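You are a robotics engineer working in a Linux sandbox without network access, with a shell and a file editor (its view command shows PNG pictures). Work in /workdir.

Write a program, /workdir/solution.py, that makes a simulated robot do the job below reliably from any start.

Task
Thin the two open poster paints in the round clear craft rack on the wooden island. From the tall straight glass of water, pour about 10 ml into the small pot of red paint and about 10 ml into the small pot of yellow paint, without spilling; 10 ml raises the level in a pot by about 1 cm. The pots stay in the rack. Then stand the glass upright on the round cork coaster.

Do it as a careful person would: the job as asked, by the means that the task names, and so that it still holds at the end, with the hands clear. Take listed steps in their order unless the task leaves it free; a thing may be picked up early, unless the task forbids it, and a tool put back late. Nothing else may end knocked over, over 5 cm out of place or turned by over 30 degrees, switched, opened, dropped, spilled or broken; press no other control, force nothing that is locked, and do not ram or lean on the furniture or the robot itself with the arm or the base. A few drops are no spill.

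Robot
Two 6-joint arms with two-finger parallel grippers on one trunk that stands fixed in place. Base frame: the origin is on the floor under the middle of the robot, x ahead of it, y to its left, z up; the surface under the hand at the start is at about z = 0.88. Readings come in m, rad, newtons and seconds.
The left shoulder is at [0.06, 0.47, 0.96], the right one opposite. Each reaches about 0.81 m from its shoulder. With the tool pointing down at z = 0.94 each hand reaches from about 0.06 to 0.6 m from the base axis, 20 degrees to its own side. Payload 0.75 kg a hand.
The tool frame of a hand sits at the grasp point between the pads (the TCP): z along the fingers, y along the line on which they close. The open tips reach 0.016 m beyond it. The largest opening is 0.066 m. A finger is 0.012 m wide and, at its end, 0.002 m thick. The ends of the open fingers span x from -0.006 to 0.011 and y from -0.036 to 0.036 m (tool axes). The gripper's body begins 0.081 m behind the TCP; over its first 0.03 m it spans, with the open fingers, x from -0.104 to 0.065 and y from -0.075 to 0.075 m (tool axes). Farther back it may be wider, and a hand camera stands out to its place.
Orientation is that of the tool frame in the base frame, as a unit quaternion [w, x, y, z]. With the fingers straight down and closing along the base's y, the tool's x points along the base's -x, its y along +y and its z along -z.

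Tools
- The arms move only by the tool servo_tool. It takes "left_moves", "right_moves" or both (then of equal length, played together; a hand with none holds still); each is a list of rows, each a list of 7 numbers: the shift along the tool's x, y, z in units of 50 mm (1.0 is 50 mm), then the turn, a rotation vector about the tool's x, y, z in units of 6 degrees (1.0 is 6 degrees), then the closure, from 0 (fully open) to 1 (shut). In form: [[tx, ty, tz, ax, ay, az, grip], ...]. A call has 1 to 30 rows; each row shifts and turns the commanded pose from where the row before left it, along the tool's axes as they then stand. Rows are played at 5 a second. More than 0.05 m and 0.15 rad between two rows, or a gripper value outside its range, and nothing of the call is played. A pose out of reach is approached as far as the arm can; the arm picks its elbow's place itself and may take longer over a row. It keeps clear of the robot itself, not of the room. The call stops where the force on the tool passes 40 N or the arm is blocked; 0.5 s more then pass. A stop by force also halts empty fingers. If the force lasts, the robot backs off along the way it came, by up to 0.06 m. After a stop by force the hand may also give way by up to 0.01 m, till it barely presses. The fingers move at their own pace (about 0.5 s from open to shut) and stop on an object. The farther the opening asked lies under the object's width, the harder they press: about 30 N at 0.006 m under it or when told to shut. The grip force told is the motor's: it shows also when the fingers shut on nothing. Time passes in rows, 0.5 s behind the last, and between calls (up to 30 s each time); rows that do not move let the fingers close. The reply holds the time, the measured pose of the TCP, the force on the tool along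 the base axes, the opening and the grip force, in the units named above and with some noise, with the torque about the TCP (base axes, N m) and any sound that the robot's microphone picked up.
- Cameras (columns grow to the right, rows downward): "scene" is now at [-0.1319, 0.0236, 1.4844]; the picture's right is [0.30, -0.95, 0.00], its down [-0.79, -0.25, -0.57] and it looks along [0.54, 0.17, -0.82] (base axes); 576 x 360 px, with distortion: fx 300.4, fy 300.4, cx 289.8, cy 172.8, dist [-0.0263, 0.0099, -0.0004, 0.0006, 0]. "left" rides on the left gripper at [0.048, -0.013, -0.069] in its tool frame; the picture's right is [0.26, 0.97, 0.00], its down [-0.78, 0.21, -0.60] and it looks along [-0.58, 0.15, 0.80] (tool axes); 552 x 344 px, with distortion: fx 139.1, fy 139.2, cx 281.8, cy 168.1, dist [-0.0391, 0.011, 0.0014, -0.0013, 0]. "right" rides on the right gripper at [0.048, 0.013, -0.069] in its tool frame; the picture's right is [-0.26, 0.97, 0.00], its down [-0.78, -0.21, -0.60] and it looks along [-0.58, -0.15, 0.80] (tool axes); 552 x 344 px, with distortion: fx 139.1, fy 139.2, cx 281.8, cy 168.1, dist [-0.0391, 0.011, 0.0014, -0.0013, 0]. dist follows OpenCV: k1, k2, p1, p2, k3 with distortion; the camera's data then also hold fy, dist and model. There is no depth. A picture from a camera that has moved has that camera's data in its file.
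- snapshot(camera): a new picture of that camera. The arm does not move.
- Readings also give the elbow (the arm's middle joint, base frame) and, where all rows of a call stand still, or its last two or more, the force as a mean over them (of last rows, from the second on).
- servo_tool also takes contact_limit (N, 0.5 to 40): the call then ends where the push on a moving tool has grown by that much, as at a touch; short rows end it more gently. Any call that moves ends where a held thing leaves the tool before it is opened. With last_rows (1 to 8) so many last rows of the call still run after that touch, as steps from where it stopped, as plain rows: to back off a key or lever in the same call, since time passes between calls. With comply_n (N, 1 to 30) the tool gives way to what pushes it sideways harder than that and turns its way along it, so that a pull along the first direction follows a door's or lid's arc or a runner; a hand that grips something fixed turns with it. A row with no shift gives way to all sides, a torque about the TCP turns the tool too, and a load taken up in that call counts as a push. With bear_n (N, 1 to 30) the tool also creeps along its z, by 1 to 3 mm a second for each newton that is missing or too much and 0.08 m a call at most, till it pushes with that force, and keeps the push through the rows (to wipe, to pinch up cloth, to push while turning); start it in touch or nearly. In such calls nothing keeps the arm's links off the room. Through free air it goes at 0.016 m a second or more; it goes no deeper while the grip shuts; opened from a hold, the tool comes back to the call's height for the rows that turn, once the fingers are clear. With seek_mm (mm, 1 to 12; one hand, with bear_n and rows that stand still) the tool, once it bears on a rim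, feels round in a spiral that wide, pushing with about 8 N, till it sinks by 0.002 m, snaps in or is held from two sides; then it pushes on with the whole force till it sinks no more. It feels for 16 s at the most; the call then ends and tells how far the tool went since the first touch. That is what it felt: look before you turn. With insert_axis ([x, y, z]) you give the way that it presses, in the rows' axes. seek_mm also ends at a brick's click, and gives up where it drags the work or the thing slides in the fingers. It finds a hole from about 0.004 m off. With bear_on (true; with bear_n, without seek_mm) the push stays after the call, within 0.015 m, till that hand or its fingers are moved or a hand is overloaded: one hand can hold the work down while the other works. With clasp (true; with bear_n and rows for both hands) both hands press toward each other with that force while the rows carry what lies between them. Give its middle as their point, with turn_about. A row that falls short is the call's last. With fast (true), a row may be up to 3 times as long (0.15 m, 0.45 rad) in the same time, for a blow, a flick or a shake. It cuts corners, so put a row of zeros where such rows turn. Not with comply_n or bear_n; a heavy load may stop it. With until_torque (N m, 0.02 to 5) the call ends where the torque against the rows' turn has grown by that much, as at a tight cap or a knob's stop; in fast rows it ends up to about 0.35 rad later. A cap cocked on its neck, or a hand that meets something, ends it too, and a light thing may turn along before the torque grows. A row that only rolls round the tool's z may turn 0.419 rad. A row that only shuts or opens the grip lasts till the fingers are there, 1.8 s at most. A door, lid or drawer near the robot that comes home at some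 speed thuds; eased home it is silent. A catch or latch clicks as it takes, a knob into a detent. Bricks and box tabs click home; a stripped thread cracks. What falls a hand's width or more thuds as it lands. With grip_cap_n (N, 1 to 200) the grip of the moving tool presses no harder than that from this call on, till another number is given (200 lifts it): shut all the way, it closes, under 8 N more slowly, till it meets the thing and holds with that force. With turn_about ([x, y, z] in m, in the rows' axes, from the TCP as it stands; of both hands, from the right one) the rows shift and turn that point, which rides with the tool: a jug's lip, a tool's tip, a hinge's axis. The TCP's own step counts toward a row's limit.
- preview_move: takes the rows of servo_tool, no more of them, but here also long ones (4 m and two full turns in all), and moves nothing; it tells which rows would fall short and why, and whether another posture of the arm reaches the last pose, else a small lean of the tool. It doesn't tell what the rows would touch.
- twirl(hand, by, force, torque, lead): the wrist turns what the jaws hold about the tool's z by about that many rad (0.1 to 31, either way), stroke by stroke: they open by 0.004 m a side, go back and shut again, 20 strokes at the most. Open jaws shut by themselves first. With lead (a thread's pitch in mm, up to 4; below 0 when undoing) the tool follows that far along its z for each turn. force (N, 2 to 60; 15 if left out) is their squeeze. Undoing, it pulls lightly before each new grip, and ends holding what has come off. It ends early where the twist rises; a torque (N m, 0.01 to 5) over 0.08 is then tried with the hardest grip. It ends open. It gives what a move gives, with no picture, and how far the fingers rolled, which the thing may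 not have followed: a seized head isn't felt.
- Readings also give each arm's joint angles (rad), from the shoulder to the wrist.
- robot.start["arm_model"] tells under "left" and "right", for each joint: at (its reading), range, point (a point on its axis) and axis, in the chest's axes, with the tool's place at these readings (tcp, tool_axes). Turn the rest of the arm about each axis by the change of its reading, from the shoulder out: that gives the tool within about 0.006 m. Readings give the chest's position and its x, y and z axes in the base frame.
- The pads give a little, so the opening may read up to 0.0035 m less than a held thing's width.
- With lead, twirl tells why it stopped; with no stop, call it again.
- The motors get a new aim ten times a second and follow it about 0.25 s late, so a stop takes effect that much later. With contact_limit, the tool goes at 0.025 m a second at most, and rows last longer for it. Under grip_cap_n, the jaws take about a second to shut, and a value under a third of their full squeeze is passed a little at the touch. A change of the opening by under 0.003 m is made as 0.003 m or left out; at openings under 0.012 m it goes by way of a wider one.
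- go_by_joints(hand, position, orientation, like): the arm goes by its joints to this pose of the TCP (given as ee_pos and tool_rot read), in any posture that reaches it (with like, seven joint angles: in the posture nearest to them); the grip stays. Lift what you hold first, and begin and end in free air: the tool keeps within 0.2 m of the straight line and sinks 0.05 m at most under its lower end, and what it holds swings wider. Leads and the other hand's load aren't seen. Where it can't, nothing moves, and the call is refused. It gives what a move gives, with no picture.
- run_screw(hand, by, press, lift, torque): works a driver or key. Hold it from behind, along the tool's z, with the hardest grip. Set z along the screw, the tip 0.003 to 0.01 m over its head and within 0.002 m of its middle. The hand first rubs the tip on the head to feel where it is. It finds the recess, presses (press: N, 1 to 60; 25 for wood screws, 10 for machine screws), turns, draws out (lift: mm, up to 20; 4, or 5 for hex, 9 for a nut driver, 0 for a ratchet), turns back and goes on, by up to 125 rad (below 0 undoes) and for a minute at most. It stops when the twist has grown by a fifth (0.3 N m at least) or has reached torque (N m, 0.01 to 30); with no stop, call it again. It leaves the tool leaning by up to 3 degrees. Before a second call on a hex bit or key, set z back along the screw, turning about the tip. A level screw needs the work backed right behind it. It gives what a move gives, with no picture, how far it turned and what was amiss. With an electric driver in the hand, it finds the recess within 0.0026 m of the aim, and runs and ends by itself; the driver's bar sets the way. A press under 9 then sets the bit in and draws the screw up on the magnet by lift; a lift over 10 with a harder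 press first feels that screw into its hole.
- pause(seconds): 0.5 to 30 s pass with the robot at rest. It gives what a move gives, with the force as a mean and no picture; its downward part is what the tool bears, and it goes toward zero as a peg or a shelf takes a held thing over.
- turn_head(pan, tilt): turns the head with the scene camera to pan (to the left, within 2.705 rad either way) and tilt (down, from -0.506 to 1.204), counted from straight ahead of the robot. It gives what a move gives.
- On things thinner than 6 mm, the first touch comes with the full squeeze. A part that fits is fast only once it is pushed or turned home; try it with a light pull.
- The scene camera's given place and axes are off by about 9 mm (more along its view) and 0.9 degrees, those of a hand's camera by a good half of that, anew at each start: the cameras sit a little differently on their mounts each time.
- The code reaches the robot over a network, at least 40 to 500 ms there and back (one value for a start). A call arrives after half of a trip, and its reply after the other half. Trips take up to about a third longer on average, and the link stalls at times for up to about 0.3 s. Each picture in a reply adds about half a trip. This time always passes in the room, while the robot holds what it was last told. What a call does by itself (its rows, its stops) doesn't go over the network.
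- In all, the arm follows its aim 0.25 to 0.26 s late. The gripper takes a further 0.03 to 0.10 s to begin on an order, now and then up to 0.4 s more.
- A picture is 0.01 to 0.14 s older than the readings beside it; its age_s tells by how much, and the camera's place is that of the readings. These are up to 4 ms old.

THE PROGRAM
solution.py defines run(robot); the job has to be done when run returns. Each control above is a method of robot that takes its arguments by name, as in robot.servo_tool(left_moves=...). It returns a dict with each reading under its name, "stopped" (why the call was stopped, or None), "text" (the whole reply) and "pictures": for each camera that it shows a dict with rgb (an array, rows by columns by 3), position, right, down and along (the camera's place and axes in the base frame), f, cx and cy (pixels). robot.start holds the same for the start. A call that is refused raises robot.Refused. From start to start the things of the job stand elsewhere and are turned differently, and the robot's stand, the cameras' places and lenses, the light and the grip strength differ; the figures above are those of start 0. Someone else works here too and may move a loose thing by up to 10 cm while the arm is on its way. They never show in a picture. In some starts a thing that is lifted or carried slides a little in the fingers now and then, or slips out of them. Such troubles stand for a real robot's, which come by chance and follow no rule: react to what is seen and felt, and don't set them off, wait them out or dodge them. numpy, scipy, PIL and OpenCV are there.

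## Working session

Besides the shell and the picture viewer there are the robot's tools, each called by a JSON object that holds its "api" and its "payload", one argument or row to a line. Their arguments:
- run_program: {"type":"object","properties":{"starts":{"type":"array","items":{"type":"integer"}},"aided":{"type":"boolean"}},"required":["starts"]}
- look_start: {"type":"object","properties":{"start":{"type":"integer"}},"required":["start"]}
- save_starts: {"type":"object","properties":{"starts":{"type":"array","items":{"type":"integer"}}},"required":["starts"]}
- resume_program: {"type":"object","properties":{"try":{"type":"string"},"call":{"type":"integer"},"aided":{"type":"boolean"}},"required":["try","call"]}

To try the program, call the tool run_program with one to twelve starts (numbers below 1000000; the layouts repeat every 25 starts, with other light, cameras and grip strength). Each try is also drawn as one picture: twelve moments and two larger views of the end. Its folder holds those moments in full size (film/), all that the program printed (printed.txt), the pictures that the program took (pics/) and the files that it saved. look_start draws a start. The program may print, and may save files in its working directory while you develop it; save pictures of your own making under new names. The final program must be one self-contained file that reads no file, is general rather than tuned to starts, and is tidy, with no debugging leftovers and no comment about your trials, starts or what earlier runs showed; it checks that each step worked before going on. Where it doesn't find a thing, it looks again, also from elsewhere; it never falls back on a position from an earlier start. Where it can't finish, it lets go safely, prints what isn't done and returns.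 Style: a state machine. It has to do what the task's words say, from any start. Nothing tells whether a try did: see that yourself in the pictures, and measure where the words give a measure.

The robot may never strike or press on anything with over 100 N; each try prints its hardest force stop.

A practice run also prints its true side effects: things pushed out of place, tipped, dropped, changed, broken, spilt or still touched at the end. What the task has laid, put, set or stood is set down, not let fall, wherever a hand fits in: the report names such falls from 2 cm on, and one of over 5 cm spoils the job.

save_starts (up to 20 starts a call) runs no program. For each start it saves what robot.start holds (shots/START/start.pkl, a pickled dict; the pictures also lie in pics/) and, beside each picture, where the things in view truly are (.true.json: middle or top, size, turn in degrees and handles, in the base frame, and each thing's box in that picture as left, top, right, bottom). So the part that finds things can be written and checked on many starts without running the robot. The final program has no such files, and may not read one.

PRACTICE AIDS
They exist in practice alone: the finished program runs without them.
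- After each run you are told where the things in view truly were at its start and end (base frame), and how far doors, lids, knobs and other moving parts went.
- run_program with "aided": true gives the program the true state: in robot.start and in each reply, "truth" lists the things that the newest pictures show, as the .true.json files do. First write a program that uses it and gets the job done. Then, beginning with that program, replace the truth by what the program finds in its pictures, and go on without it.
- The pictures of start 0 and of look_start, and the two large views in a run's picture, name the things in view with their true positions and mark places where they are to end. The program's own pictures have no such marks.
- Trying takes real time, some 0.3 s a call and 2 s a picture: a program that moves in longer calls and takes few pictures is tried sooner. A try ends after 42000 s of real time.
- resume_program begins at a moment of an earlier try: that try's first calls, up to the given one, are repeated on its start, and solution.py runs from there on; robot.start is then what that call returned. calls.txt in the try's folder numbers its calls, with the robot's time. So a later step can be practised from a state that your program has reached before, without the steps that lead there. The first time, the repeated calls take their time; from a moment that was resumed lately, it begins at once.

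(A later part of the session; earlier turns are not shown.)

```bash
cd /workdir/dev; ls; cat sub.py; grep -n "RACK_FRONT_TOP" -r src; cat src/40_plan.py
```

```text
an14.py
an14b.py
b1.py
b2.py
b3.py
band.py
band2.py
baretest.py
before_wrap.py
build.py
co1.py
co2.py
co3.py
co4.py
coframes.pkl
contact.py
cotest.py
crop.py
ctest.py
ctest2.py
ctest3.py
ctest4.py
cyc.py
dk.py
drops.pkl
drops.py
dry.py
dsim.py
dsim2.py
dsim3.py
dsim4.py
dsim5.py
dsim6.py
dsim7.py
dump.py
e1.py
e10.py
e11.py
e12.py
e13.py
e16.py
e16b.py
e16c.py
e16d.py
e2.py
e3.py
e4.py
e5.py
e6.py
e7.py
e8.py
e9.py
edge.py
em.pkl
em.py
em2.pkl
em2.py
emv.py
emv2.py
ev.py
explore.py
far.py
farx.py
fin.py
fing.py
fing2.py
fitg.py
fitp.py
force.py
force2.py
fov.py
fr14.pkl
fr14b.pkl
g2.py
gcv.py
gdbg.py
gfalse.py
gfit.py
gl1.py
gl2.py
gl3.py
glare.py
gs
gs.py
gset.py
gsheet.py
gtest.py
gtune.py
gv.py
gv2.py
gw.py
hl.py
hl2.py
hook.py
hs.py
hv.py
last.py
lastd.py
layouts.py
ld.py
lib.py
lib0.py
lib1.py
lint.py
lv.py
m0.png
m1.png
m2.png
mkexp.py
mkhover.py
mkres.py
mkseq.py
mkseq3.py
mont.py
mz.py
mz2.py
nframes.py
nopour.py
ov.py
ovf.py
pa.py
pe.py
pf.py
pf2.py
plantest.py
potfit.pkl
potfit.py
pots.py
potset.py
pour_dry.txt
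pour_wet.txt
pour_wet_035.txt
pr.py
prof.py
pshow.py
ptest.py
ptest2.py
py_.py
q1.py
q2.py
q3.pkl
q3.py
q4.py
q5.py
q6.py
q7.py
r212.py
rackov.py
rackov2.py
rackov3.py
rd.py
reach.py
reaim.py
reg.py
reg2.py
reg3.py
reg4.py
rel.py
relmap.py
rep3.py
rep4.py
rep5.py
rimfit.py
rp.py
s.png
s1.png
s2.png
scan.py
scenetest.py
seq1.py
seq2.pkl
seq3.pkl
seq3_ctx15.pkl
seq3_old.pkl
seqs.pkl
seqs.py
seqv.py
sheet.py
sheet2.py
show.py
sights.pkl
slip.py
solution_035.py
solution_040.py
sq.py
sq2.py
src
src_ctx10
src_ctx11
src_ctx12
src_ctx13
src_ctx15
src_ctx16
src_ctx7
src_ctx8
src_ctx9
src_run035
stest.py
stv.py
sub.py
sv.py
t1.py
t2.py
t3.py
t4.py
tab.py
takes.py
tk.py
top.py
tq.py
trk.py
truthml.py
tv.py
vis0.py
vis1.py
w216.py
w216b.py
wallv.py
wallv2.py
wallv3.py
wetn.py
wframes.py
why.py
why2.py
wl.pkl
wl1.py
wl2.py
wl3.py
wl4.py
wshow.py
wtest.py
x_low.py
x_res.py
x_side.py
x_stream.py
x_touch.py
z.png
zoom.py
def sub(f,a,b,n=1):
    f='/workdir/dev/src/'+f if not f.startswith('/') else f
    s=open(f).read(); assert s.count(a)>=1,(f,a); assert n==0 or s.count(a)==n,(f,a,s.count(a)); open(f,'w').write(s.replace(a,b))
def cut(f,start,end,new):
    f='/workdir/dev/src/'+f if not f.startswith('/') else f
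    s=open(f).read(); i=s.index(start); j=s.index(end,i+1) if end else len(s); open(f,'w').write(s[:i]+new+s[j:])
B,K,V,C,P,A,J='10_base.py','20_kin.py','30_vision.py','32_close.py','40_plan.py','50_arm.py','60_job.py'
src/40_plan.py:90:                 post_distance(points, self.pivot, RACK_RADIUS, RACK_FRONT_TOP),
src/10_base.py:30:RACK_RADIUS, RACK_FRONT_TOP, RACK_DIVIDER = 0.138, TABLE + 0.06, -0.038
# ---------------------------------------------------------------- planning

GRIP_PITCH, GRIP_UNDER_RIM, GRIP_DEPTH = 12 * DEG, 0.04, 0.003
POUR_TILT, READY_TILT, CARRY_TILT, HOVER_TILT = 77 * DEG, 62 * DEG, 58 * DEG, 55 * DEG
LIP_BACK = 0.006
HOVER_UP, LIFT, STAND_OFF = 0.12, 0.1, 0.07
ROUTE_MARGIN, MOST_TWIST, AXES_ERROR = 0.045, 0.4, 3 * DEG

Hold = namedtuple("Hold", "rim axis")
Hold.__doc__ = "The middle of the glass's rim and the glass's axis, in the tool's frame."
Stance = namedtuple("Stance", "azimuth flip before above score")
Stance.__doc__ = "A way to take or set down the glass, with the postures at the stand-off and over the spot."
Pour = namedtuple("Pour", "azimuth spin height flip hover sight score")
Pour.__doc__ = """A way to pour: where the glass points, how it is spun on its axis, the lip's height over the pot,
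the posture high above it, and the hand camera's line of sight into the pot."""

_GRIP_AXES = side_grip_axes(0.0, GRIP_PITCH)
USUAL_HOLD = Hold(_GRIP_AXES.T @ [-GRIP_DEPTH, 0, GRIP_UNDER_RIM], _GRIP_AXES.T @ UP)


def slid(before, now):
    return norm(now.rim - before.rim) > 0.003 or angle_between(now.axis, before.axis) > 4 * DEG


def fit_to_carry(hold):
    return hold.rim @ hold.axis > 0.02


def fit_to_pour(hold):
    """Whether the glass still sits in the fingers nearly as it is meant to.

    With its rim drawn in towards the hand, the pot would show only steeply and at the picture's edge.
    """
    under_rim = hold.rim @ hold.axis
    return (angle_between(hold.axis, USUAL_HOLD.axis) < 10 * DEG and 0.03 < under_rim < 0.052
            and norm(across(hold.rim, hold.axis) - across(USUAL_HOLD.rim, USUAL_HOLD.axis)) < 0.01
            and (USUAL_HOLD.rim - hold.rim) @ [0.6, 0, 0.8] < 0.011)


def hand_points(hand, closed_by=0.0):
    """Points on the fingers, the gripper's body, the camera and its bracket, in the tool's frame."""
    fingers = ((16, -1, 9, 36), (5, -5, 11, 39), (-5, -9, 13, 43), (-20, -14, 17, 50), (-33, -19, 25, 56),
               (-45, -23, 24, 58), (-60, -20, 18, 58))
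    points = [(x, s * (y - closed_by), z) for z, x0, x1, y in fingers for x in (x0, x1) for s in (1, -1)]
    points += [(x, y, z) for x in (-17, 15) for y in (-75, 75) for z in (-72, -95)]
    points += [(x, 13 * SIDE[hand] + y, z) for x, z in ((52, -60), (63, -72)) for y in (-10, 10)]
    points += [(x, y, z) for x, z in ((-105, -108), (-99, -90), (-75, -130), (-60, -85)) for y in (-28, 0, 28)]
    return np.array(points) * 1e-3


def glass_points(hold):
    depths = (0.0, 0.012, 0.024, 0.036, 0.048, 0.06, 0.075, 0.1, GLASS_HEIGHT)
    return np.vstack([circle(hold.rim - d * hold.axis, hold.axis, GLASS_RADIUS, 20)[0] for d in depths])


def post_distance(points, centre, radius, top):
    """Distance from an upright cylinder that stands on the table."""
    out, over = norm(points[..., :2] - centre[:2]) - radius, points[..., 2] - top
    return np.hypot(np.maximum(out, 0), np.maximum(over, 0)) + np.minimum(np.maximum(out, over), 0)


class World:
    """Where the things were last seen. Pots are given by their mouths, the glass by its foot.

    The head's camera and each arm have errors of their own, so `shift` moves everything
    together to where a hand's camera finds one of the things.
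    """

    def __init__(self, pots, rack_yaw):
        self.pots, self.glass, self.coaster = pots, None, None
        self.rack_axes = about(2, rack_yaw)
        self.pivot = at_height(pots["yellow"] - self.rack_axes @ RACK_YELLOW, TABLE)
        self.offset = np.zeros(3)

    def shift(self, by):
        self.offset, self.pivot = self.offset + by, self.pivot + by
        self.pots = {colour: pot + by for colour, pot in self.pots.items()}
        self.glass, self.coaster = (None if thing is None else thing + by for thing in (self.glass, self.coaster))

    def distance(self, points, without=()):
        """Distance from the nearest obstacle. What lies beyond the things of the job counts as one."""
        points = points - self.offset[2] * UP
        x, y, z = np.moveaxis(points, -1, 0)
        far = 0.1 + max(thing[0] for thing in (self.pivot, self.glass, self.coaster) if thing is not None)
        before_divider = RACK_DIVIDER - (points - self.pivot) @ self.rack_axes[:, 0]
        parts = [z - TABLE,
                 np.maximum(z - TRUNK_TOP, x - self.offset[0] - TRUNK_FRONT),
                 np.maximum(z - LOOSE_LID_TOP, self.pivot[1] + RACK_RADIUS + 0.02 - y),
                 np.maximum(z - TALL_THINGS_TOP, far - x),
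                 post_distance(points, self.pivot, RACK_RADIUS, RACK_FRONT_TOP),
                 np.maximum(post_distance(points, self.pivot, RACK_RADIUS, RACK_WALL_TOP), before_divider),
                 np.maximum(post_distance(points, self.pivot, RACK_RADIUS + 0.004, RACK_CONTENTS_TOP),
                            before_divider + 0.01)]
        parts += [post_distance(points, self.pivot + self.rack_axes @ lid, POT_RADIUS, LID_TOP) for lid in RACK_LIDS]
        parts += [post_distance(points, pot, POT_BORE, POT_TOP) for colour, pot in self.pots.items()
                  if colour not in without]
        if self.glass is not None and "glass" not in without:
            parts.append(post_distance(points, self.glass, GLASS_RADIUS, TABLE + GLASS_HEIGHT))
        return np.min(parts, 0)

    def clearance(self, hand, q, hold=None, without=()):
        """Least distance of the arm, and of the glass if it is held, from the obstacles."""
        place, axes, wrist, elbow = forward(hand, q)
        points = hand_points(hand) if hold is None else np.vstack([hand_points(hand, 3), glass_points(hold)])
        placed = place[..., None, :] + points @ np.swapaxes(axes, -1, -2)
        tool = self.distance(placed, without) - AXES_ERROR * norm(points)
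        spine = [wrist + f * (place - wrist) for f in (0.35, 0.18)]
        spine += [wrist + f * (elbow - wrist) for f in (0.0, 0.15, 0.3, 0.5, 0.75)]
        return np.minimum(tool.min(-1), self.distance(np.stack(spine, -2), without).min(-1) - 0.04)


def glass_frame(hold):
    """Axes of the held glass in the tool's frame: z along the glass, x the way the fingers point."""
    ahead = unit(across(UP, hold.axis))
    return np.column_stack([ahead, np.cross(hold.axis, ahead), hold.axis])


def standing_pose(hold, foot, azimuth):
    """Tool pose that has the held glass upright with its foot at a given place."""
    axes = about(2, azimuth) @ glass_frame(hold).T
    return foot + GLASS_HEIGHT * UP - axes @ hold.rim, axes


def stand_off(place, azimuth, distance):
    """A place on the slightly falling line along which the fingers come to the glass."""
    return place + distance * (0.45 * UP - heading(azimuth))


def pouring_pose(hold, mouth, azimuth, spin, height, up=UP):
    """Tool pose that has the glass at the tilt for pouring, its lip over the near half of a pot's mouth."""
    swing = turn_onto(UP, up) @ about(2, azimuth)
    tipped = swing @ about(1, POUR_TILT)
    rim = mouth + np.multiply.outer(height, up) - LIP_BACK * swing[..., 0] - GLASS_RADIUS * tipped[..., 0]
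    axes = tipped @ about(2, spin) @ glass_frame(hold).T
    return rim - axes @ hold.rim, axes


def tilt_of(hold, axes, up=UP):
    return angle_between(axes @ hold.axis, up)


def twist_of(hold, axes):
    """The share of the glass's weight that tries to swing it about the line between the pads."""
    return np.abs((np.cross(axes @ hold.axis, UP) * axes[..., 1]).sum(-1))


def roll_for(hold, axes, tilt, up=UP):
    """The least roll about the tool's z that gives the glass a tilt."""
    a, u = hold.axis, up @ axes
    rolled = np.arctan2(u[..., 0] * a[1] - u[..., 1] * a[0], u[..., 0] * a[0] + u[..., 1] * a[1])
    cosine = (np.cos(tilt) - a[2] * u[..., 2]) / (norm(a[:2]) * norm(u[..., :2]))
    return np.sign(rolled) * np.arccos(np.clip(cosine, -1, 1)) - rolled


def tilted(hold, axes, tilt, up=UP):
    return axes @ about(2, roll_for(hold, axes, tilt, up))


def raised(hand, hold, place, axes, height):
    """A place on the way up from a pouring pose: straight up, then also back, which keeps the pot in the picture."""
    if height <= 0.02:
        return place + height * UP
    back = 0.5 * unit(across(axes[..., 2], UP)) + 0.3 * unit(across(axes @ hold.axis, UP))
    return drawn_in(hand, place + height * UP - (height - 0.02) * back, axes)


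def past_finger(hand, place, axes, point):
    """How far a point lies on the open side of the lower finger's edge, as the hand's camera sees it."""
    eye, local = camera_place(hand), np.einsum("...i,...ij->...j", point - place, axes)
    local[..., 1], side = np.abs(local[..., 1]), np.sign(local[..., 1:2])
    eye = eye * np.concatenate([np.ones_like(side), side, np.ones_like(side)], -1)
    return ((local - eye) * unit(np.cross([0.024, 0.055, -0.045] - eye, [0.009, 0.033, 0.016] - eye))).sum(-1)


def plan_pours(world, hand, hold, colour):
    """The ways in which a hand can pour into a pot with its off-centre camera on the low side, the best first."""
    spins, heights = SIDE[hand] * np.arange(70, 91, 5) * DEG, np.arange(0.012, 0.031, 0.003)
    azimuth, spin, height, flip = grid(np.arange(-120, 121, 4) * DEG, spins, heights, (1, -1)).T
    mouth = world.pots[colour]
    place, axes = pouring_pose(hold, mouth, azimuth, spin, height)
    poses = ((0, READY_TILT), (0, POUR_TILT), (0, POUR_TILT + 4 * DEG), (0.04, READY_TILT), (HOVER_UP, HOVER_TILT))
    q, spare = inverse(hand, np.stack([raised(hand, hold, place, axes, rise) for rise, _ in poses]),
                       np.stack([tilted(hold, axes, tilt) for _, tilt in poses]), flip)
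    shown = past_finger(hand, place, tilted(hold, axes, READY_TILT), mouth)
    usable = np.flatnonzero(handy(q, spare).all(0) & (np.abs(q - q[0]) < 1).all((0, 2)) & (shown > 0.008))
    q, spare, place, axes, shown = q[:, usable], spare[0, usable], place[usable], axes[usable], shown[usable]
    room = world.clearance(hand, q, hold, without=(colour, "glass"))
    room = np.minimum(room[:4].min(0), room[4] - 0.02)
    sight = unit(mouth - place - tilted(hold, axes, READY_TILT) @ camera_place(hand))
    steepness = np.arcsin(-sight[:, 2])
    score = (np.minimum(room, 0.003) - 0.4 * (height[usable] - 0.012) + 0.007 - 0.008 * twist_of(hold, axes)
             - 0.3 * np.maximum(0.018 - shown, 0) - 0.02 * np.maximum(steepness - 57 * DEG, 0)
             - 0.1 * np.maximum(0.06 - spare, 0)
             - 0.1 * np.maximum(outreach(q[0])[1] - 0.63, 0) - 0.005 * np.maximum(0.6 - np.abs(q[0, :, 4]), 0))
    ways = [Pour(azimuth[i], spin[i], height[i], flip[i], *rest)
            for i, r, *rest in zip(usable, room, q[4], sight, score) if r > 0]
    return sorted(ways, key=lambda way: -way.score)


def plan_stances(world, hand, hold, foot):
    """The ways in which a hand can take the glass from a spot or set it down there, the best first."""
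    azimuth, flip = grid(np.arange(-120, 121, 5) * DEG, (1, -1)).T
    place, axes = standing_pose(hold, foot, azimuth)
    places = np.stack([place, stand_off(place, azimuth, STAND_OFF), place + LIFT * UP])
    q, spare = inverse(hand, places, np.stack([axes] * 3), flip)
    usable = np.flatnonzero(handy(q, spare).all(0) & (np.abs(q - q[0]) < 1).all((0, 2)))
    room = world.clearance(hand, q[:, usable], without=("glass",)).min(0) + 0.005
    score = (np.minimum(room, 0.024) + 0.3 * np.clip(room - 0.024, 0, 0.02)
             - 0.02 * np.maximum(0.6 - np.abs(q[0, usable, 4]), 0) - 0.1 * np.maximum(0.06 - spare[0, usable], 0))
    ways = [Stance(azimuth[i], flip[i], q[1, i], q[2, i], s) for i, s, r in zip(usable, score, room) if r > 0.006]
    return sorted(ways, key=lambda way: -way.score)


def effort(a, b):
    """How long the way between two postures is. Bending the wrist over to its other side counts extra."""
    return norm((a - b) * [1.5, 1.5, 1.0, 0.6, 0.8, 0.5]) + 1.0 * (a[..., 4] * b[..., 4] < 0)


def same_winding(a, b):
    """Whether the wrist gets from one posture to the other without turning the glass over."""
    return abs(a[3] + a[5] - b[3] - b[5]) < np.pi


def plan_route(worlds, hand, hold, start, goal):
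    """Postures that lead from start to goal on straight lines in joint space, clear in each of the worlds, or None."""
    def room(q):
        return np.min([world.clearance(hand, q, hold) for world in worlds], 0)

    ends = np.stack([start, goal])
    end_places, end_room = forward(hand, ends)[0], room(ends)
    if hold is not None:
        end_axes = forward(hand, ends)[1]
        most_tilt = max(CARRY_TILT, tilt_of(hold, end_axes).max() + DEG)
        most_twist = max(MOST_TWIST, twist_of(hold, end_axes).max() + 0.03)

    def free(a, b):
        a, b = np.broadcast_arrays(np.atleast_2d(a), np.atleast_2d(b))
        q = a[:, None] + np.linspace(0, 1, 22)[1:-1, None] * (b - a)[:, None]
        places, axes = forward(hand, q)[:2]
        ok = np.ones(len(q), bool)
        if hold is not None:
            ok = ((tilt_of(hold, axes) < most_tilt) & (twist_of(hold, axes) < most_twist)).all(1)
        near_ends = (end_room - 0.008 + 0.2 * norm(places[ok][:, :, None] - end_places)).min(-1)
        ok[ok] = (room(q[ok]) > np.minimum(near_ends, ROUTE_MARGIN)).all(1)
        return ok

    if free(start, goal)[0]:
        return [goal]
    rng = np.random.default_rng(0)
    for spread in (0.12, 0.25, 0.5):
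        vias = start + rng.uniform(-0.1, 1.1, (1000, 1)) * (goal - start) + spread * rng.normal(size=(1000, 6))
        vias -= [0, 0.15, 0.1, 0, 0, 0]
        vias = vias[((vias > JOINT_LOW + 0.15) & (vias < JOINT_HIGH - 0.15)).all(1)
                    & (vias[:, 2] > 0.95) & (vias[:, 2] < 2.5) & (np.abs(vias[:, 4]) > 0.25)]
        if hold is not None:
            axes = forward(hand, vias)[1]
            vias = vias[(tilt_of(hold, axes) < most_tilt) & (twist_of(hold, axes) < most_twist)]
        vias = vias[room(vias) > ROUTE_MARGIN]
        vias = vias[np.argsort(effort(start, vias) + effort(vias, goal))[:100]]
        out, home = free(start, vias), free(vias, goal)
        if (out & home).any():
            return [vias[out & home][0], goal]
        for via in vias[out][:6]:
            onward = vias[home][free(via, vias[home])]
            if len(onward):
                return [via, onward[0], goal]
    return None
```

```bash
cd /workdir/dev; cat src/10_base.py; cat src/60_job.py; cat pour_wet.txt
```

```text
"""Thins the red and the yellow poster paint from the glass of water, then stands the glass on its coaster.

The glass is held just under its rim with the hand's camera above it. That camera then sees
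the rim, the pot's mouth and the level in the pot in one picture, and the pour is steered by it.
Lengths are in metres and angles in radians unless a name or a comment says otherwise.
"""
from collections import Counter, namedtuple
from copy import copy

import cv2
import numpy as np
from scipy.ndimage import map_coordinates
from scipy.optimize import least_squares
from scipy.spatial.transform import Rotation

DEG = np.pi / 180
UP = np.array([0.0, 0.0, 1.0])

# Sizes of the things of the job.
TABLE = 0.88
GLASS_RADIUS, GLASS_HEIGHT, RIM_RADIUS = 0.031, 0.15, 0.030
WATER_RADIUS, WATER_UNDER_RIM = 0.028, (0.086, 0.122)
COASTER_RADIUS, COASTER_TOP = 0.05, TABLE + 0.006
POT_RADIUS, POT_SHOULDER, POT_NECK, POT_MOUTH, POT_BORE = 0.0205, 0.0043, 0.0138, 0.0153, 0.018
POT_TOP = TABLE + 0.064
LID_TOP, LOOSE_LID_TOP, TALL_THINGS_TOP = TABLE + 0.077, TABLE + 0.014, TABLE + 0.32
TRUNK_FRONT, TRUNK_TOP = 0.15, TABLE + 0.015

# The rack, in its own axes with the origin on its pivot: a low front with the pots, a tall back.
RACK_RADIUS, RACK_FRONT_TOP, RACK_DIVIDER = 0.138, TABLE + 0.06, -0.038
RACK_WALL_TOP, RACK_CONTENTS_TOP = TABLE + 0.125, TABLE + 0.2
RACK_YELLOW = np.array([-0.077, -0.080, 0.0])
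RACK_LIDS = np.array([[-0.101, -0.037, 0.0], [-0.108, 0.010, 0.0], [-0.060, -0.020, 0.0]])


class Trouble(Exception):
    """A step did not work."""


# ---------------------------------------------------------------- geometry

def norm(v):
    return np.linalg.norm(v, axis=-1)


def unit(v):
    v = np.asarray(v, float)
    return v / np.maximum(norm(v), 1e-12)[..., None]


def across(v, axis):
    """The part of v at right angles to a unit axis."""
    return v - (v * axis).sum(-1, keepdims=True) * axis


def angle_between(a, b):
    return np.arccos(np.clip((a * b).sum(-1), -1, 1))


def turn(vector):
    return Rotation.from_rotvec(vector).as_matrix()


def turn_vector(matrix):
    return Rotation.from_matrix(matrix).as_rotvec()


def turn_onto(a, b):
    """The smallest turn that takes unit vector a to unit vector b."""
    return turn(unit(np.cross(a, b)) * angle_between(a, b))


def about(axis, angle):
    """Turns about a coordinate axis (0, 1 or 2), for any array of angles."""
    angle = np.asarray(angle, float)
    i, j = (axis + 1) % 3, (axis + 2) % 3
    m = np.zeros(angle.shape + (3, 3))
    m[..., axis, axis] = 1
    m[..., i, i] = m[..., j, j] = np.cos(angle)
    m[..., j, i] = np.sin(angle)
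    m[..., i, j] = -np.sin(angle)
    return m


def heading(angle):
    return about(2, angle)[..., 0]


def at_height(point, z):
    return np.array([point[0], point[1], z])


def grid(*axes):
    """All combinations of the values on the axes, one a row."""
    return np.stack(np.meshgrid(*axes, indexing="ij"), -1).reshape(-1, len(axes))


def circle(centre, axis, radius, count):
    """Points on a circle, and the tangents there."""
    e1 = unit(np.cross(axis, [0.1, 1.0, 0.2]))
    e2 = np.cross(axis, e1)
    t = np.linspace(0, 2 * np.pi, count, endpoint=False)[:, None]
    return centre + radius * (np.cos(t) * e1 + np.sin(t) * e2), np.cos(t) * e2 - np.sin(t) * e1


# ---------------------------------------------------------------- the job

HEAD_POSES = ((-0.05, 0.85), (-0.4, 0.75), (0.3, 0.9), (-0.15, 0.6), (-0.2, 1.1))

# Least scores for a thing to count as seen, and as kept in sight where it is known to be.
GLASS_SEEN, GLASS_KEPT, OUTLINE_SEEN, OUTLINE_KEPT = 0.62, 0.42, 0.42, 0.3
COASTER_SEEN, CORK_CLEAR, CORK_SEEN, CORK_KEPT = 0.62, 0.52, 0.38, 0.28
POT_SEEN, POT_KEPT = 0.3, 0.2

MOST_AIMS, MOST_TROUBLES, MOST_STEPS = 3, 18, 200


class Job:
    """The state machine. Each state is a method that returns the next state, or None at the end.

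    survey -> choose -> take -> choose -> aim -> read_level <-> pour, the same for the
    second pot, then choose -> set_on_coaster -> finish

    Where one arm does not reach both the glass and the next place, or the glass has slid in the
    fingers, stand_aside or put_back sets it on the table to be taken anew. Trouble in a state leads to recover.
    """

    def __init__(self, robot):
        self.robot = robot
        self.arms = {hand: Arm(robot, hand) for hand in SIDE}
        self.mishaps = (Trouble, robot.Refused, ValueError, IndexError)
        self.world = self.bare = self.home = self.stance = self.table_offset = None
        self.arm, self.hold, self.up = None, None, UP
        self.to_thin, self.pourers, self.doses = ["red", "yellow"], {}, {}
        self.way, self.mouth, self.pot_up = None, None, UP
        self.tried, self.dazzling_sights, self.setbacks = [], [], Counter()
        self.stale = self.doubtful = self.on_coaster = False
        self.troubles, self.relayed = 0, False

    def run(self):
        state, steps = self.survey, 0
        while state is not None:
            steps += 1
            if (steps > MOST_STEPS or self.troubles > MOST_TROUBLES) and state != self.finish:
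                state = self.give_up
            note("STATE", state.__name__)
            try:
                state = state()
            except self.mishaps as trouble:
                print(f"{state.__name__}: {trouble}")
                note("TROUBLE", str(trouble), "" if isinstance(trouble, Trouble) else __import__("traceback").format_exc())
                self.troubles += 1
                state = self.recover

    # ------------------------------------------------------------ states

    def survey(self):
        """With the arms out of the way, finds the rack, the glass and the coaster with the head's camera."""
        for arm in self.arms.values():
            if self.hold is not None and arm is self.arm:
                self.hold_aside()
            else:
                self.park(arm)
        world, former = None, self.world
        for pan, tilt in HEAD_POSES:
            self.robot.turn_head(pan=pan, tilt=tilt)
            view = View(self.robot.snapshot(camera="scene")["pictures"]["scene"])
            rack = None if world else find_rack(view)
            if rack:
                world, self.bare = World(*rack), bare_spots(view)
            if world and world.glass is None and self.hold is None:
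                foot, score = find_glass(view, world.pivot)
                note("glass", foot, score)
                known = former and former.glass is not None and norm(foot + former.offset - former.glass) < 0.06
                world.glass = foot if score > (GLASS_KEPT if known else GLASS_SEEN) else None
            if world and world.coaster is None:
                spot, score = find_coaster(view, world.pivot)
                note("coaster from head", spot, score)
                world.coaster = spot if score > COASTER_SEEN else None
            found = world and (world.glass is not None or self.hold is not None)
            if found and world.coaster is not None:
                break
        if not found:
            self.troubles += 4
            raise Trouble("the rack or the standing glass was not found")
        if former:
            world.shift(former.offset)
            world.coaster = former.coaster if world.coaster is None else world.coaster
        self.world, self.stale = world, False
        return self.choose

    def choose(self):
        """Decides which arm does what next."""
        dose = self.doses.get(self.to_thin[0]) if self.to_thin else None
        if dose and dose.over():
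            print(f"The {self.to_thin.pop(0)} paint has got about {dose.given():.1f} ml.")
            self.tried = []
        hand = self.pourer(self.to_thin[0]) if self.to_thin else "right"
        if self.hold is None:
            self.arm = self.arms[hand]
            if self.stance_score(hand, self.world.glass) < (0.0 if self.relayed else 0.014):
                self.arm = max(self.arms.values(), key=lambda arm: self.stance_score(arm.hand, self.world.glass))
                self.setbacks[hand] += self.relayed
            return self.take
        if self.arm.hand != hand or not self.hold_serves():
            return self.stand_aside
        return self.aim if self.to_thin else self.set_on_coaster

    def take(self):
        """Takes the glass under its rim and lifts it."""
        arm, world = self.arm, self.world
        if arm.grip:
            arm.set_grip(0.0)
        rim, axis = self.sight_glass(self.taking_stance())
        stance = self.taking_stance()
        self.go(arm, stance.before)
        rim, axis = self.standing_glass(arm.look(), rim, axis, 0.04)
        for distance, looks in ((0.045, 1), (0.03, 4), (0.018, 1), (0.0, 1)):
            for _ in range(looks):
                axes = turn_onto(UP, axis) @ standing_pose(USUAL_HOLD, world.glass, stance.azimuth)[1]
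                place = stand_off(rim - axes @ USUAL_HOLD.rim, stance.azimuth, distance)
                arm.settle(place, axes, tries=1 if distance else 2, pace=0.2)
                rim, axis = self.standing_glass(arm.look(), rim, axis, 0.025 if distance > 0.04 else 0.018)
                note("aside", (rim - GRIP_UNDER_RIM * axis - arm.place) @ arm.axes * 1e3)
                if abs((rim - GRIP_UNDER_RIM * axis - arm.place) @ arm.axes[:, 1]) < 0.0013:
                    break
        if norm(rim - arm.place - arm.axes @ USUAL_HOLD.rim) > 0.01:
            raise Trouble("the glass is not between the fingers")
        world.shift((rim - GLASS_HEIGHT * UP - world.glass) * UP)
        self.home, self.table_offset, world.glass = world.glass - world.offset, world.offset, None
        self.hold, self.up = Hold((rim - arm.place) @ arm.axes, axis @ arm.axes), axis
        self.on_coaster, self.stance, self.tried = False, stance, []
        arm.set_grip(1.0)
        self.check_hold()
        self.up = arm.axes @ self.hold.axis
        for rise in (0.025, LIFT - 0.025):
            arm.glide(arm.place + rise * UP, arm.axes)
            self.check_hold()
            if not self.hold_serves():
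                return self.put_back
        self.relayed = False
        return self.choose

    def put_back(self):
        """Lowers a glass that has slid in the fingers as it was lifted straight back to where it stood."""
        print("The glass slid in the fingers and is put back.")
        self.troubles += 1
        self.lower(self.home + self.world.offset, self.stance)
        self.let_go(self.stance)
        return self.choose

    def aim(self):
        """Brings the glass, tilted short of pouring, to the pot, correcting by the pot's picture on the way down."""
        arm, colour = self.arm, self.to_thin[0]
        way = self.pouring_way(colour)
        if way is None or len(self.tried) >= MOST_AIMS:
            print(f"aim: the {arm.hand} hand's grip does not serve for the {colour} pot")
            self.troubles += 2
            self.setbacks[arm.hand, colour] += 1
            del self.pourers[colour]
            return self.stand_aside
        self.tried.append(way)
        self.go(arm, way.hover)
        mouth, up = self.sight_pot(colour), UP
        if not fit_to_pour(self.hold):
            return self.choose
        self.world.shift(mouth - self.world.pots[colour])
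        way = self.pouring_way(colour, near=way)
        for above in (0.06, 0.025, 0.008, 0.0, 0.0, 0.0, 0.0):
            hold = self.hold
            place, axes = pouring_pose(hold, mouth, way.azimuth, way.spin, way.height, up)
            arm.settle(raised(arm.hand, hold, place, axes, above), tilted(hold, axes, READY_TILT, up),
                       tries=1 if above else 2)
            view = self.check_hold()
            if slid(hold, self.hold):
                raise Trouble("the glass slid in the fingers")
            if arm.borne:
                note("borne", way.height)
                way = way._replace(height=way.height + 0.008)
            mouth, axis, seen = fit_pot(self.past_glass(view), colour, mouth, up, 0.015 if above > 0.05 else 0.008)
            note("pot", colour, mouth * 1e3, axis[:2] / DEG, seen)
            if seen < (POT_KEPT if colour in self.doses else POT_SEEN):
                raise Trouble(f"the {colour} pot was lost from sight")
            up = unit(up + 0.4 * (axis - up))
            self.way, self.mouth, self.pot_up = way, mouth, up
            miss = self.lip_miss(mouth)
            note("miss", miss * 1e3)
            if above == 0 and norm(miss[:2]) < 0.002 and -0.002 < miss[2] < 0.004 and not arm.borne:
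                break
        if norm(miss[:2]) > 0.004 or not -0.003 < miss[2] < 0.007 or arm.borne:
            raise Trouble(f"the lip could not be brought over the {colour} pot")
        if colour in self.doses:
            self.doses[colour].unsettle(1.5 * DEG)
        arm.relax()
        arm.roll(np.array([0.4, 0.8, 1.0]) * roll_for(self.hold, arm.aimed_axes(), REST_TILT, up))
        return self.read_level

POUR_STATE

    def stand_aside(self):
        """Stands the glass on the table, for the arm that is needed next to take it."""
        taker = self.pourer(self.to_thin[0]) if self.to_thin else "right"
        self.set_on_table(taker)
        self.relayed = True
        return self.choose if taker == self.arm.hand else self.survey

    def set_on_coaster(self):
        """Stands the glass on the middle of the coaster."""
        arm, world = self.arm, self.world
        if world.coaster is None:
            self.stale = True
            raise Trouble("the coaster was not found")
        former = self.back_to_table()
        stance = self.setting_stance(world.coaster)
        self.go(arm, stance.above, former)
        expected, world.coaster = world.coaster, self.sight_coaster()
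        if norm(world.coaster - expected) > 0.04:
            return self.set_on_coaster
        arm.settle(*self.upright_pose(world.coaster + 0.05 * UP, stance.azimuth), tries=1)
        self.follow_coaster(0.03)
        for last in (False, False, True):
            foot = self.lower(world.coaster, stance)
            world.coaster = at_height(world.coaster, foot[2])
            self.follow_coaster(0.025)
            note("touch", (world.coaster - foot) * 1e3)
            if last or norm(world.coaster - foot) < 0.008:
                break
            arm.glide(arm.place + 0.03 * UP, arm.axes)
        spot, score = find_coaster_below(self.let_go(stance), world.glass, 0.06)
        note("placed", (spot - world.glass) * 1e3, score)
        if score < CORK_SEEN or norm(spot - world.glass) > 0.016:
            raise Trouble("the glass does not stand on the coaster's middle")
        self.on_coaster = True
        return self.finish

    def recover(self):
        """Backs away from whatever went wrong and starts again from a fresh look."""
        self.back_away()
        if self.hold is None:
            return self.survey
        self.check_hold()
        return self.survey if self.stale else self.choose

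    def give_up(self):
        """Stands the glass on the table, if it is still held."""
< truncated lines 346-452 >
... np.abs(way.hover - near.hover).max() < 0.5)]

        def worth(way):
            failures = sum(abs(way.azimuth - old.azimuth) < 10 * DEG and way.spin == old.spin
                           for old in self.tried if old is not near)
            dazzle = sum(max(20 * DEG - angle_between(way.sight, sight), 0) for sight in self.dazzling_sights)
            return way.score - 0.001 * effort(arm.q, way.hover) - 0.002 * failures - 0.03 * dazzle

        note("way", *([(w.azimuth / DEG, w.spin / DEG, w.height, w.flip, w.score * 1e3) for w in [max(ways, key=worth, default=near)] if w] or [(0, 0, 0)])[0])
        return max(ways, key=worth, default=near)

    # ------------------------------------------------------------ looking

    def sight_glass(self, stance):
        """Finds the glass anew from above with the hand's camera, and returns its rim and axis."""
        arm, world = self.arm, self.world
        looks = [inverse(arm.hand, world.glass + 0.26 * UP - back * heading(stance.azimuth),
                         side_grip_axes(stance.azimuth, pitch * DEG), stance.flip)
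                 for back, pitch in ((0.13, 40), (0.11, 30), (0.09, 20), (0.07, 12))]
        looks = [q for q, spare in looks if spare > SPARE_REACH and same_winding(q, stance.before) and q[2] < 2.6
                 and ((q > JOINT_LOW + 0.1) & (q < JOINT_HIGH - 0.1)).all() and world.clearance(arm.hand, q) > 0.035]
        for look in looks[:2] or [stance.above]:
            self.go(arm, look)
            view = arm.look()
            rim, axis, score = fit_standing_glass(view, world.glass + GLASS_HEIGHT * UP, UP, 0.06)
            note("sight", (rim - GLASS_HEIGHT * UP - world.glass) * 1e3, axis[:2] / DEG, score, water_shows(view, rim, axis))
            if score > OUTLINE_SEEN and water_shows(view, rim, axis):
                off = (rim - world.glass) * [1, 1, 0]
                self.doubtful = norm(off) > 0.028 and not self.doubtful
                if self.doubtful:
                    raise Trouble("the glass may have been moved")
                world.shift(off)
                return rim, axis
        self.troubles += 2
        raise Trouble("the hand's camera does not show the glass")

    def standing_glass(self, view, rim, axis, reach):
        """Rim and axis of the standing glass, measured anew."""
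        rim, new_axis, score = fit_standing_glass(view, rim, axis, reach)
        note("rim", rim * 1e3, new_axis[:2] / DEG, score, water_shows(view, rim, new_axis))
        if (score < (OUTLINE_KEPT if water_shows(view, rim, new_axis) else OUTLINE_SEEN)
                or angle_between(new_axis, UP) > 14 * DEG):
            raise Trouble("the glass does not stand where it was seen")
        self.world.glass = at_height(rim, self.world.glass[2])
        return rim, unit(axis + new_axis)

    def check_hold(self):
        """Makes sure that the glass is in the fingers and measures how it sits there. Returns the picture."""
        arm = self.arm
        for sunk in (0.0, 0.03, 0.0):
            if not 0.05 < arm.gap < 0.064:
                self.hold, self.world.glass = None, at_height(arm.place, TABLE + self.world.offset[2])
                raise Trouble("the glass is not in the fingers")
            view = arm.look()
            rim, axis, score = fit_held_glass(arm.in_tool(view), self.hold.rim - sunk * self.hold.axis, self.hold.axis)
            note("hold", rim * 1e3, axis / DEG, score)
            seen, known = Hold(rim, axis), self.hold
            if score > (OUTLINE_SEEN if slid(known, seen) else OUTLINE_KEPT):
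                self.hold = seen if slid(known, seen) else Hold((rim + known.rim) / 2, unit(axis + known.axis))
                return view
        raise Trouble("the held glass was not made out")

    def past_glass(self, view):
        arm = self.arm
        return view.behind(glass_mask(view, arm.place + arm.axes @ self.hold.rim, arm.axes @ self.hold.axis))

    def look_round(self, *shifts):
        """Pictures past the held glass: from here, then from each shift (ahead, left, up) that there is room for."""
        arm = self.arm
        start, axes, ahead = arm.place, arm.axes, unit(across(arm.axes[:, 2], UP))
        yield self.past_glass(self.check_hold())
        for shift in np.array(shifts) @ [ahead, np.cross(UP, ahead), UP]:
            place = drawn_in(arm.hand, start + shift, axes)
            if self.world.clearance(arm.hand, arm.solve(place, axes), self.hold) > 0.01:
                arm.settle(place, axes, tries=1)
                yield self.past_glass(self.check_hold())

    def sight_pot(self, colour):
        """The pot's mouth as the hand's camera finds it from high above."""
        expected = self.world.pots[colour]
        for view in self.look_round((-0.035, 0, 0.02), (0, 0.03, 0.01), (0, -0.03, 0.01)):
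            patch = at_height(find_pot(view, colour, expected, 0.08)[0], expected[2])
            mouth, _, seen = max(fit_pot(view, colour, expected, UP, 0.045), fit_pot(view, colour, patch, UP, 0.02),
                                 key=lambda fit: fit[2])
            note("sight pot", (mouth - expected) * 1e3, seen)
            if seen > POT_SEEN and norm(mouth - expected) < 0.07:
                return mouth
        self.stale = True
        raise Trouble(f"the hand's camera does not show the {colour} pot")

    def sight_coaster(self):
        """The coaster's middle as the hand's camera finds it from above, where the glass may hide most of it."""
        sights = []
        for view in self.look_round((0.045, 0, 0), (0.02, -0.04, 0), (0.02, 0.04, 0)):
            sights.append(find_coaster_below(view, self.world.coaster, 0.13))
            note("coaster", sights[-1][0] * 1e3, sights[-1][1])
            if sights[-1][1] > CORK_CLEAR:
                break
        spot, score = max(sights, key=lambda sight: sight[1])
        if score < CORK_SEEN:
            self.stale = True
            raise Trouble("the hand's camera does not show the coaster")
        return spot

    def follow_coaster(self, reach):
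        """Makes sure that the coaster is still under the glass, and corrects its place if it shows clearly."""
        spot, score = find_coaster_below(self.past_glass(self.check_hold()), self.world.coaster, reach)
        note("coaster", spot * 1e3, score)
        if score < CORK_KEPT:
            self.stale = True
            raise Trouble("the coaster is not under the glass")
        if score > CORK_CLEAR:
            self.world.coaster = spot

    def lip_miss(self, mouth):
        """How far the lip would be from its planned place if the glass were now rolled to the tilt for pouring."""
        up = self.pot_up
        axes = tilted(self.hold, self.arm.axes, POUR_TILT, up)
        axis = axes @ self.hold.axis
        lip = self.arm.place + axes @ self.hold.rim - GLASS_RADIUS * unit(across(up, axis))
        return lip - (mouth + self.way.height * up - LIP_BACK * unit(across(axis, up)))

    # ------------------------------------------------------------ moving

    def go(self, arm, goal, *other_worlds):
        hold = self.hold if arm is self.arm else None
        route = plan_route((self.world, *other_worlds), arm.hand, hold, arm.q, goal)
        note("route", arm.hand, arm.q, route)
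        if route is None:
            raise Trouble(f"the {arm.hand} arm has no clear way")
        arm.travel(route, 1.0 if hold is None else 0.7)

    def park(self, arm):
        if arm.place[2] < TABLE + 0.24:
            arm.glide(drawn_in(arm.hand, at_height(arm.place, TABLE + 0.25), arm.axes), arm.axes, 0.7)
        if np.abs(arm.q - PARKED).max() > 0.15:
            if self.world is None:
                arm.travel([PARKED])
            else:
                self.go(arm, PARKED)

    def hold_aside(self):
        """Holds the glass up at the arm's own side, out of the head's view of the table."""
        arm = self.arm
        aside = [inverse(arm.hand, *standing_pose(self.hold, shoulder(arm.hand) + [0.36, 0, 0.1], azimuth), flip)[0]
                 for azimuth, flip in grid((-0.6, 0.6), (1, -1))]
        self.go(arm, min(aside, key=lambda q: effort(arm.q, q) + 10 * (not same_winding(arm.q, q))))

    def back_away(self):
        """Takes the held glass up, or draws the open fingers back from the standing one."""
        arm = self.arm
        if self.hold is not None:
            self.rise()
        elif arm is not None and arm.place[2] < TABLE + 0.19:
            arm.set_grip(0.0)
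            arm.glide(arm.place - STAND_OFF * arm.axes[:, 2], arm.axes)

    def rise(self):
        """Rolls the held glass back from a pouring tilt and takes it up, clear of the rack."""
        arm, hold = self.arm, self.hold
        if tilt_of(hold, arm.axes, self.pot_up) > READY_TILT + 2 * DEG:
            arm.roll(np.array([0.3, 0.6, 0.85, 1.0]) * roll_for(hold, arm.axes, READY_TILT, self.pot_up))
        place, axes = arm.place, arm.axes
        height = TABLE + 0.21 + self.world.offset[2] - place[2]
        if height > 0.03:
            arm.glide(place + 0.03 * UP, axes)
            easier = tilted(hold, axes, HOVER_TILT) if tilt_of(hold, axes) > HOVER_TILT else axes
            arm.glide(raised(arm.hand, hold, place, easier, height), easier, 0.5)

    def back_to_table(self):
        """Shifts the world back to how the arm found it at the glass, since its errors at a pot are others.

        Returns the world as it was, which still holds where the arm now is.
        """
        former = copy(self.world)
        self.world.shift(self.table_offset - self.world.offset)
        return former

    def set_on_table(self, taker):
        """Stands the glass on bare table, well in from its edge."""
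        former = self.back_to_table()
        foot = self.bare_place(taker)
        stance = self.setting_stance(foot)
        self.go(self.arm, stance.above, former)
        margin = table_margin(self.past_glass(self.check_hold()), foot)
        note("margin", margin * 1e3)
        if margin < GLASS_RADIUS + 0.007:
            self.table_offset = self.table_offset + [GLASS_RADIUS + 0.014 - margin, 0, 0]
            raise Trouble("the place for the glass is too near the table's edge")
        self.lower(foot, stance)
        self.let_go(stance)

    def upright_pose(self, foot, azimuth):
        """Tool pose for the glass upright on a spot, by the vertical that was measured when it was taken."""
        axes = turn_onto(UP, self.up) @ standing_pose(self.hold, foot, azimuth)[1]
        return foot + GLASS_HEIGHT * self.up - axes @ self.hold.rim, axes

    def lower(self, foot, stance):
        """Lowers the glass on to a spot until it is borne, and returns where its foot then is."""
        arm = self.arm
        self.check_hold()
        place, axes = self.upright_pose(foot, stance.azimuth)
        over = np.clip(arm.place[2] - place[2], 0, 0.03)
        arm.settle(place + over * UP, axes, tries=2)
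        arm.glide(place + 0.6 * over * UP, axes, 0.15)
        stalled, drift = 0, arm.drift
        while stalled < (1 if arm.borne else 3):
            height, (aim_place, aim_axes) = arm.place[2], forward(arm.hand, arm.aim)[:2]
            arm.play(np.array([arm.solve(aim_place - s * UP, aim_axes) for s in (0.002, 0.004, 0.006)]))
            note("lower", (arm.place - place) * 1e3, arm.borne)
            stalled = stalled + 1 if height - arm.place[2] < 0.002 else 0
            if arm.place[2] < place[2] - 0.04 or aim_place[2] < place[2] - 0.08:
                raise Trouble("the glass did not come to stand")
        arm.drift = drift
        arm.relax()
        return arm.place + arm.axes @ (self.hold.rim - GLASS_HEIGHT * self.hold.axis)

    def let_go(self, stance):
        """Lets go of the standing glass and backs away. Returns a picture of what lies round it.

        A glass that was set down a little aslant leans on one finger, so the hand gives way to it as it leaves.
        """
        arm, hold = self.arm, self.hold
        rim, axis = arm.place + arm.axes @ hold.rim, arm.axes @ hold.axis
        arm.set_grip(0.0)
        self.hold, self.world.glass = None, rim - GLASS_HEIGHT * UP
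        for back in (0.0, 0.003, 0.007, 0.01, STAND_OFF - 0.02):
            rim, axis, _ = fit_standing_glass(arm.look(), rim, axis, 0.008, 3.5 * DEG)
            aside = across(rim - arm.place, axis) @ arm.axes[:, 1] - across(hold.rim, hold.axis)[1]
            note("lean", aside * 1e3, (rim - GLASS_HEIGHT * UP - self.world.glass) * 1e3, axis[:2] / DEG, _)
            place = arm.place + 1.5 * np.clip(aside, -0.0025, 0.0025) * arm.axes[:, 1]
            arm.glide(stand_off(place, stance.azimuth, back), arm.axes, 0.2)
        view = arm.look()
        rim, axis = self.standing_glass(view, rim, axis, 0.015)
        self.world.glass = rim - GLASS_HEIGHT * axis
        return view.behind(glass_mask(view, rim, axis))


def run(robot):
    Job(robot).run()
    def read_level(self):
        """With the glass rolled back, reads how much water the pot has got and decides whether it needs more."""
        colour, hold = self.to_thin[0], self.hold
        dose = self.doses.get(colour)
        view = self.past_glass(self.check_hold())
        if not slid(hold, self.hold):
            self.hold = hold
        elif dose:
            dose.unsettle(DEG)
        self.mouth, _, seen = fit_pot(view, colour, self.mouth, self.pot_up)
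        note("gauge", self.mouth * 1e3, self.pot_up[:2] / DEG, seen)
        level = read_wall(view, self.mouth, self.pot_up)
        if seen < POT_KEPT or level is None or dose is None and (level.depth or 0) < 0.007:
            raise Trouble(f"the level in the {colour} pot does not show")
        if level.dazzling:
            self.dazzling_sights.append(unit(self.mouth - view.place))
            raise Trouble(f"a lamp's reflection hides the level in the {colour} pot")
        dose = self.doses.setdefault(colour, Dose(level))
        dose.read(level)
        note("cycle", colour, dose.peak / DEG, (level.depth or 0) * 1e3, dose.amounts.std(), level.shade, dose.given(), dose.onset.mean() / DEG, tilt_of(self.hold, self.arm.axes, self.pot_up) / DEG, self.lip_miss(self.mouth) * 1e3)
        if dose.over():
            self.rise()
            return self.choose
        return self.pour

    def pour(self):
        """Tips one portion into the pot, first bringing the lip back over it if the arm sagged or the glass slid."""
        arm, colour = self.arm, self.to_thin[0]
        dose, miss = self.doses[colour], self.lip_miss(self.mouth)
        if norm(miss) > 0.01 or not fit_to_pour(self.hold):
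            raise Trouble(f"the lip is no longer over the {colour} pot")
        if norm(miss[:2]) > 0.003 or not -0.003 < miss[2] < 0.004:
            arm.settle(arm.place - miss, arm.axes, tries=2)
            arm.relax()
            dose.unsettle(0.3 * DEG)
        arm.roll(roll_for(self.hold, arm.aimed_axes(), dose.tip(dose.next_peak()), self.pot_up))
        return self.read_level
```

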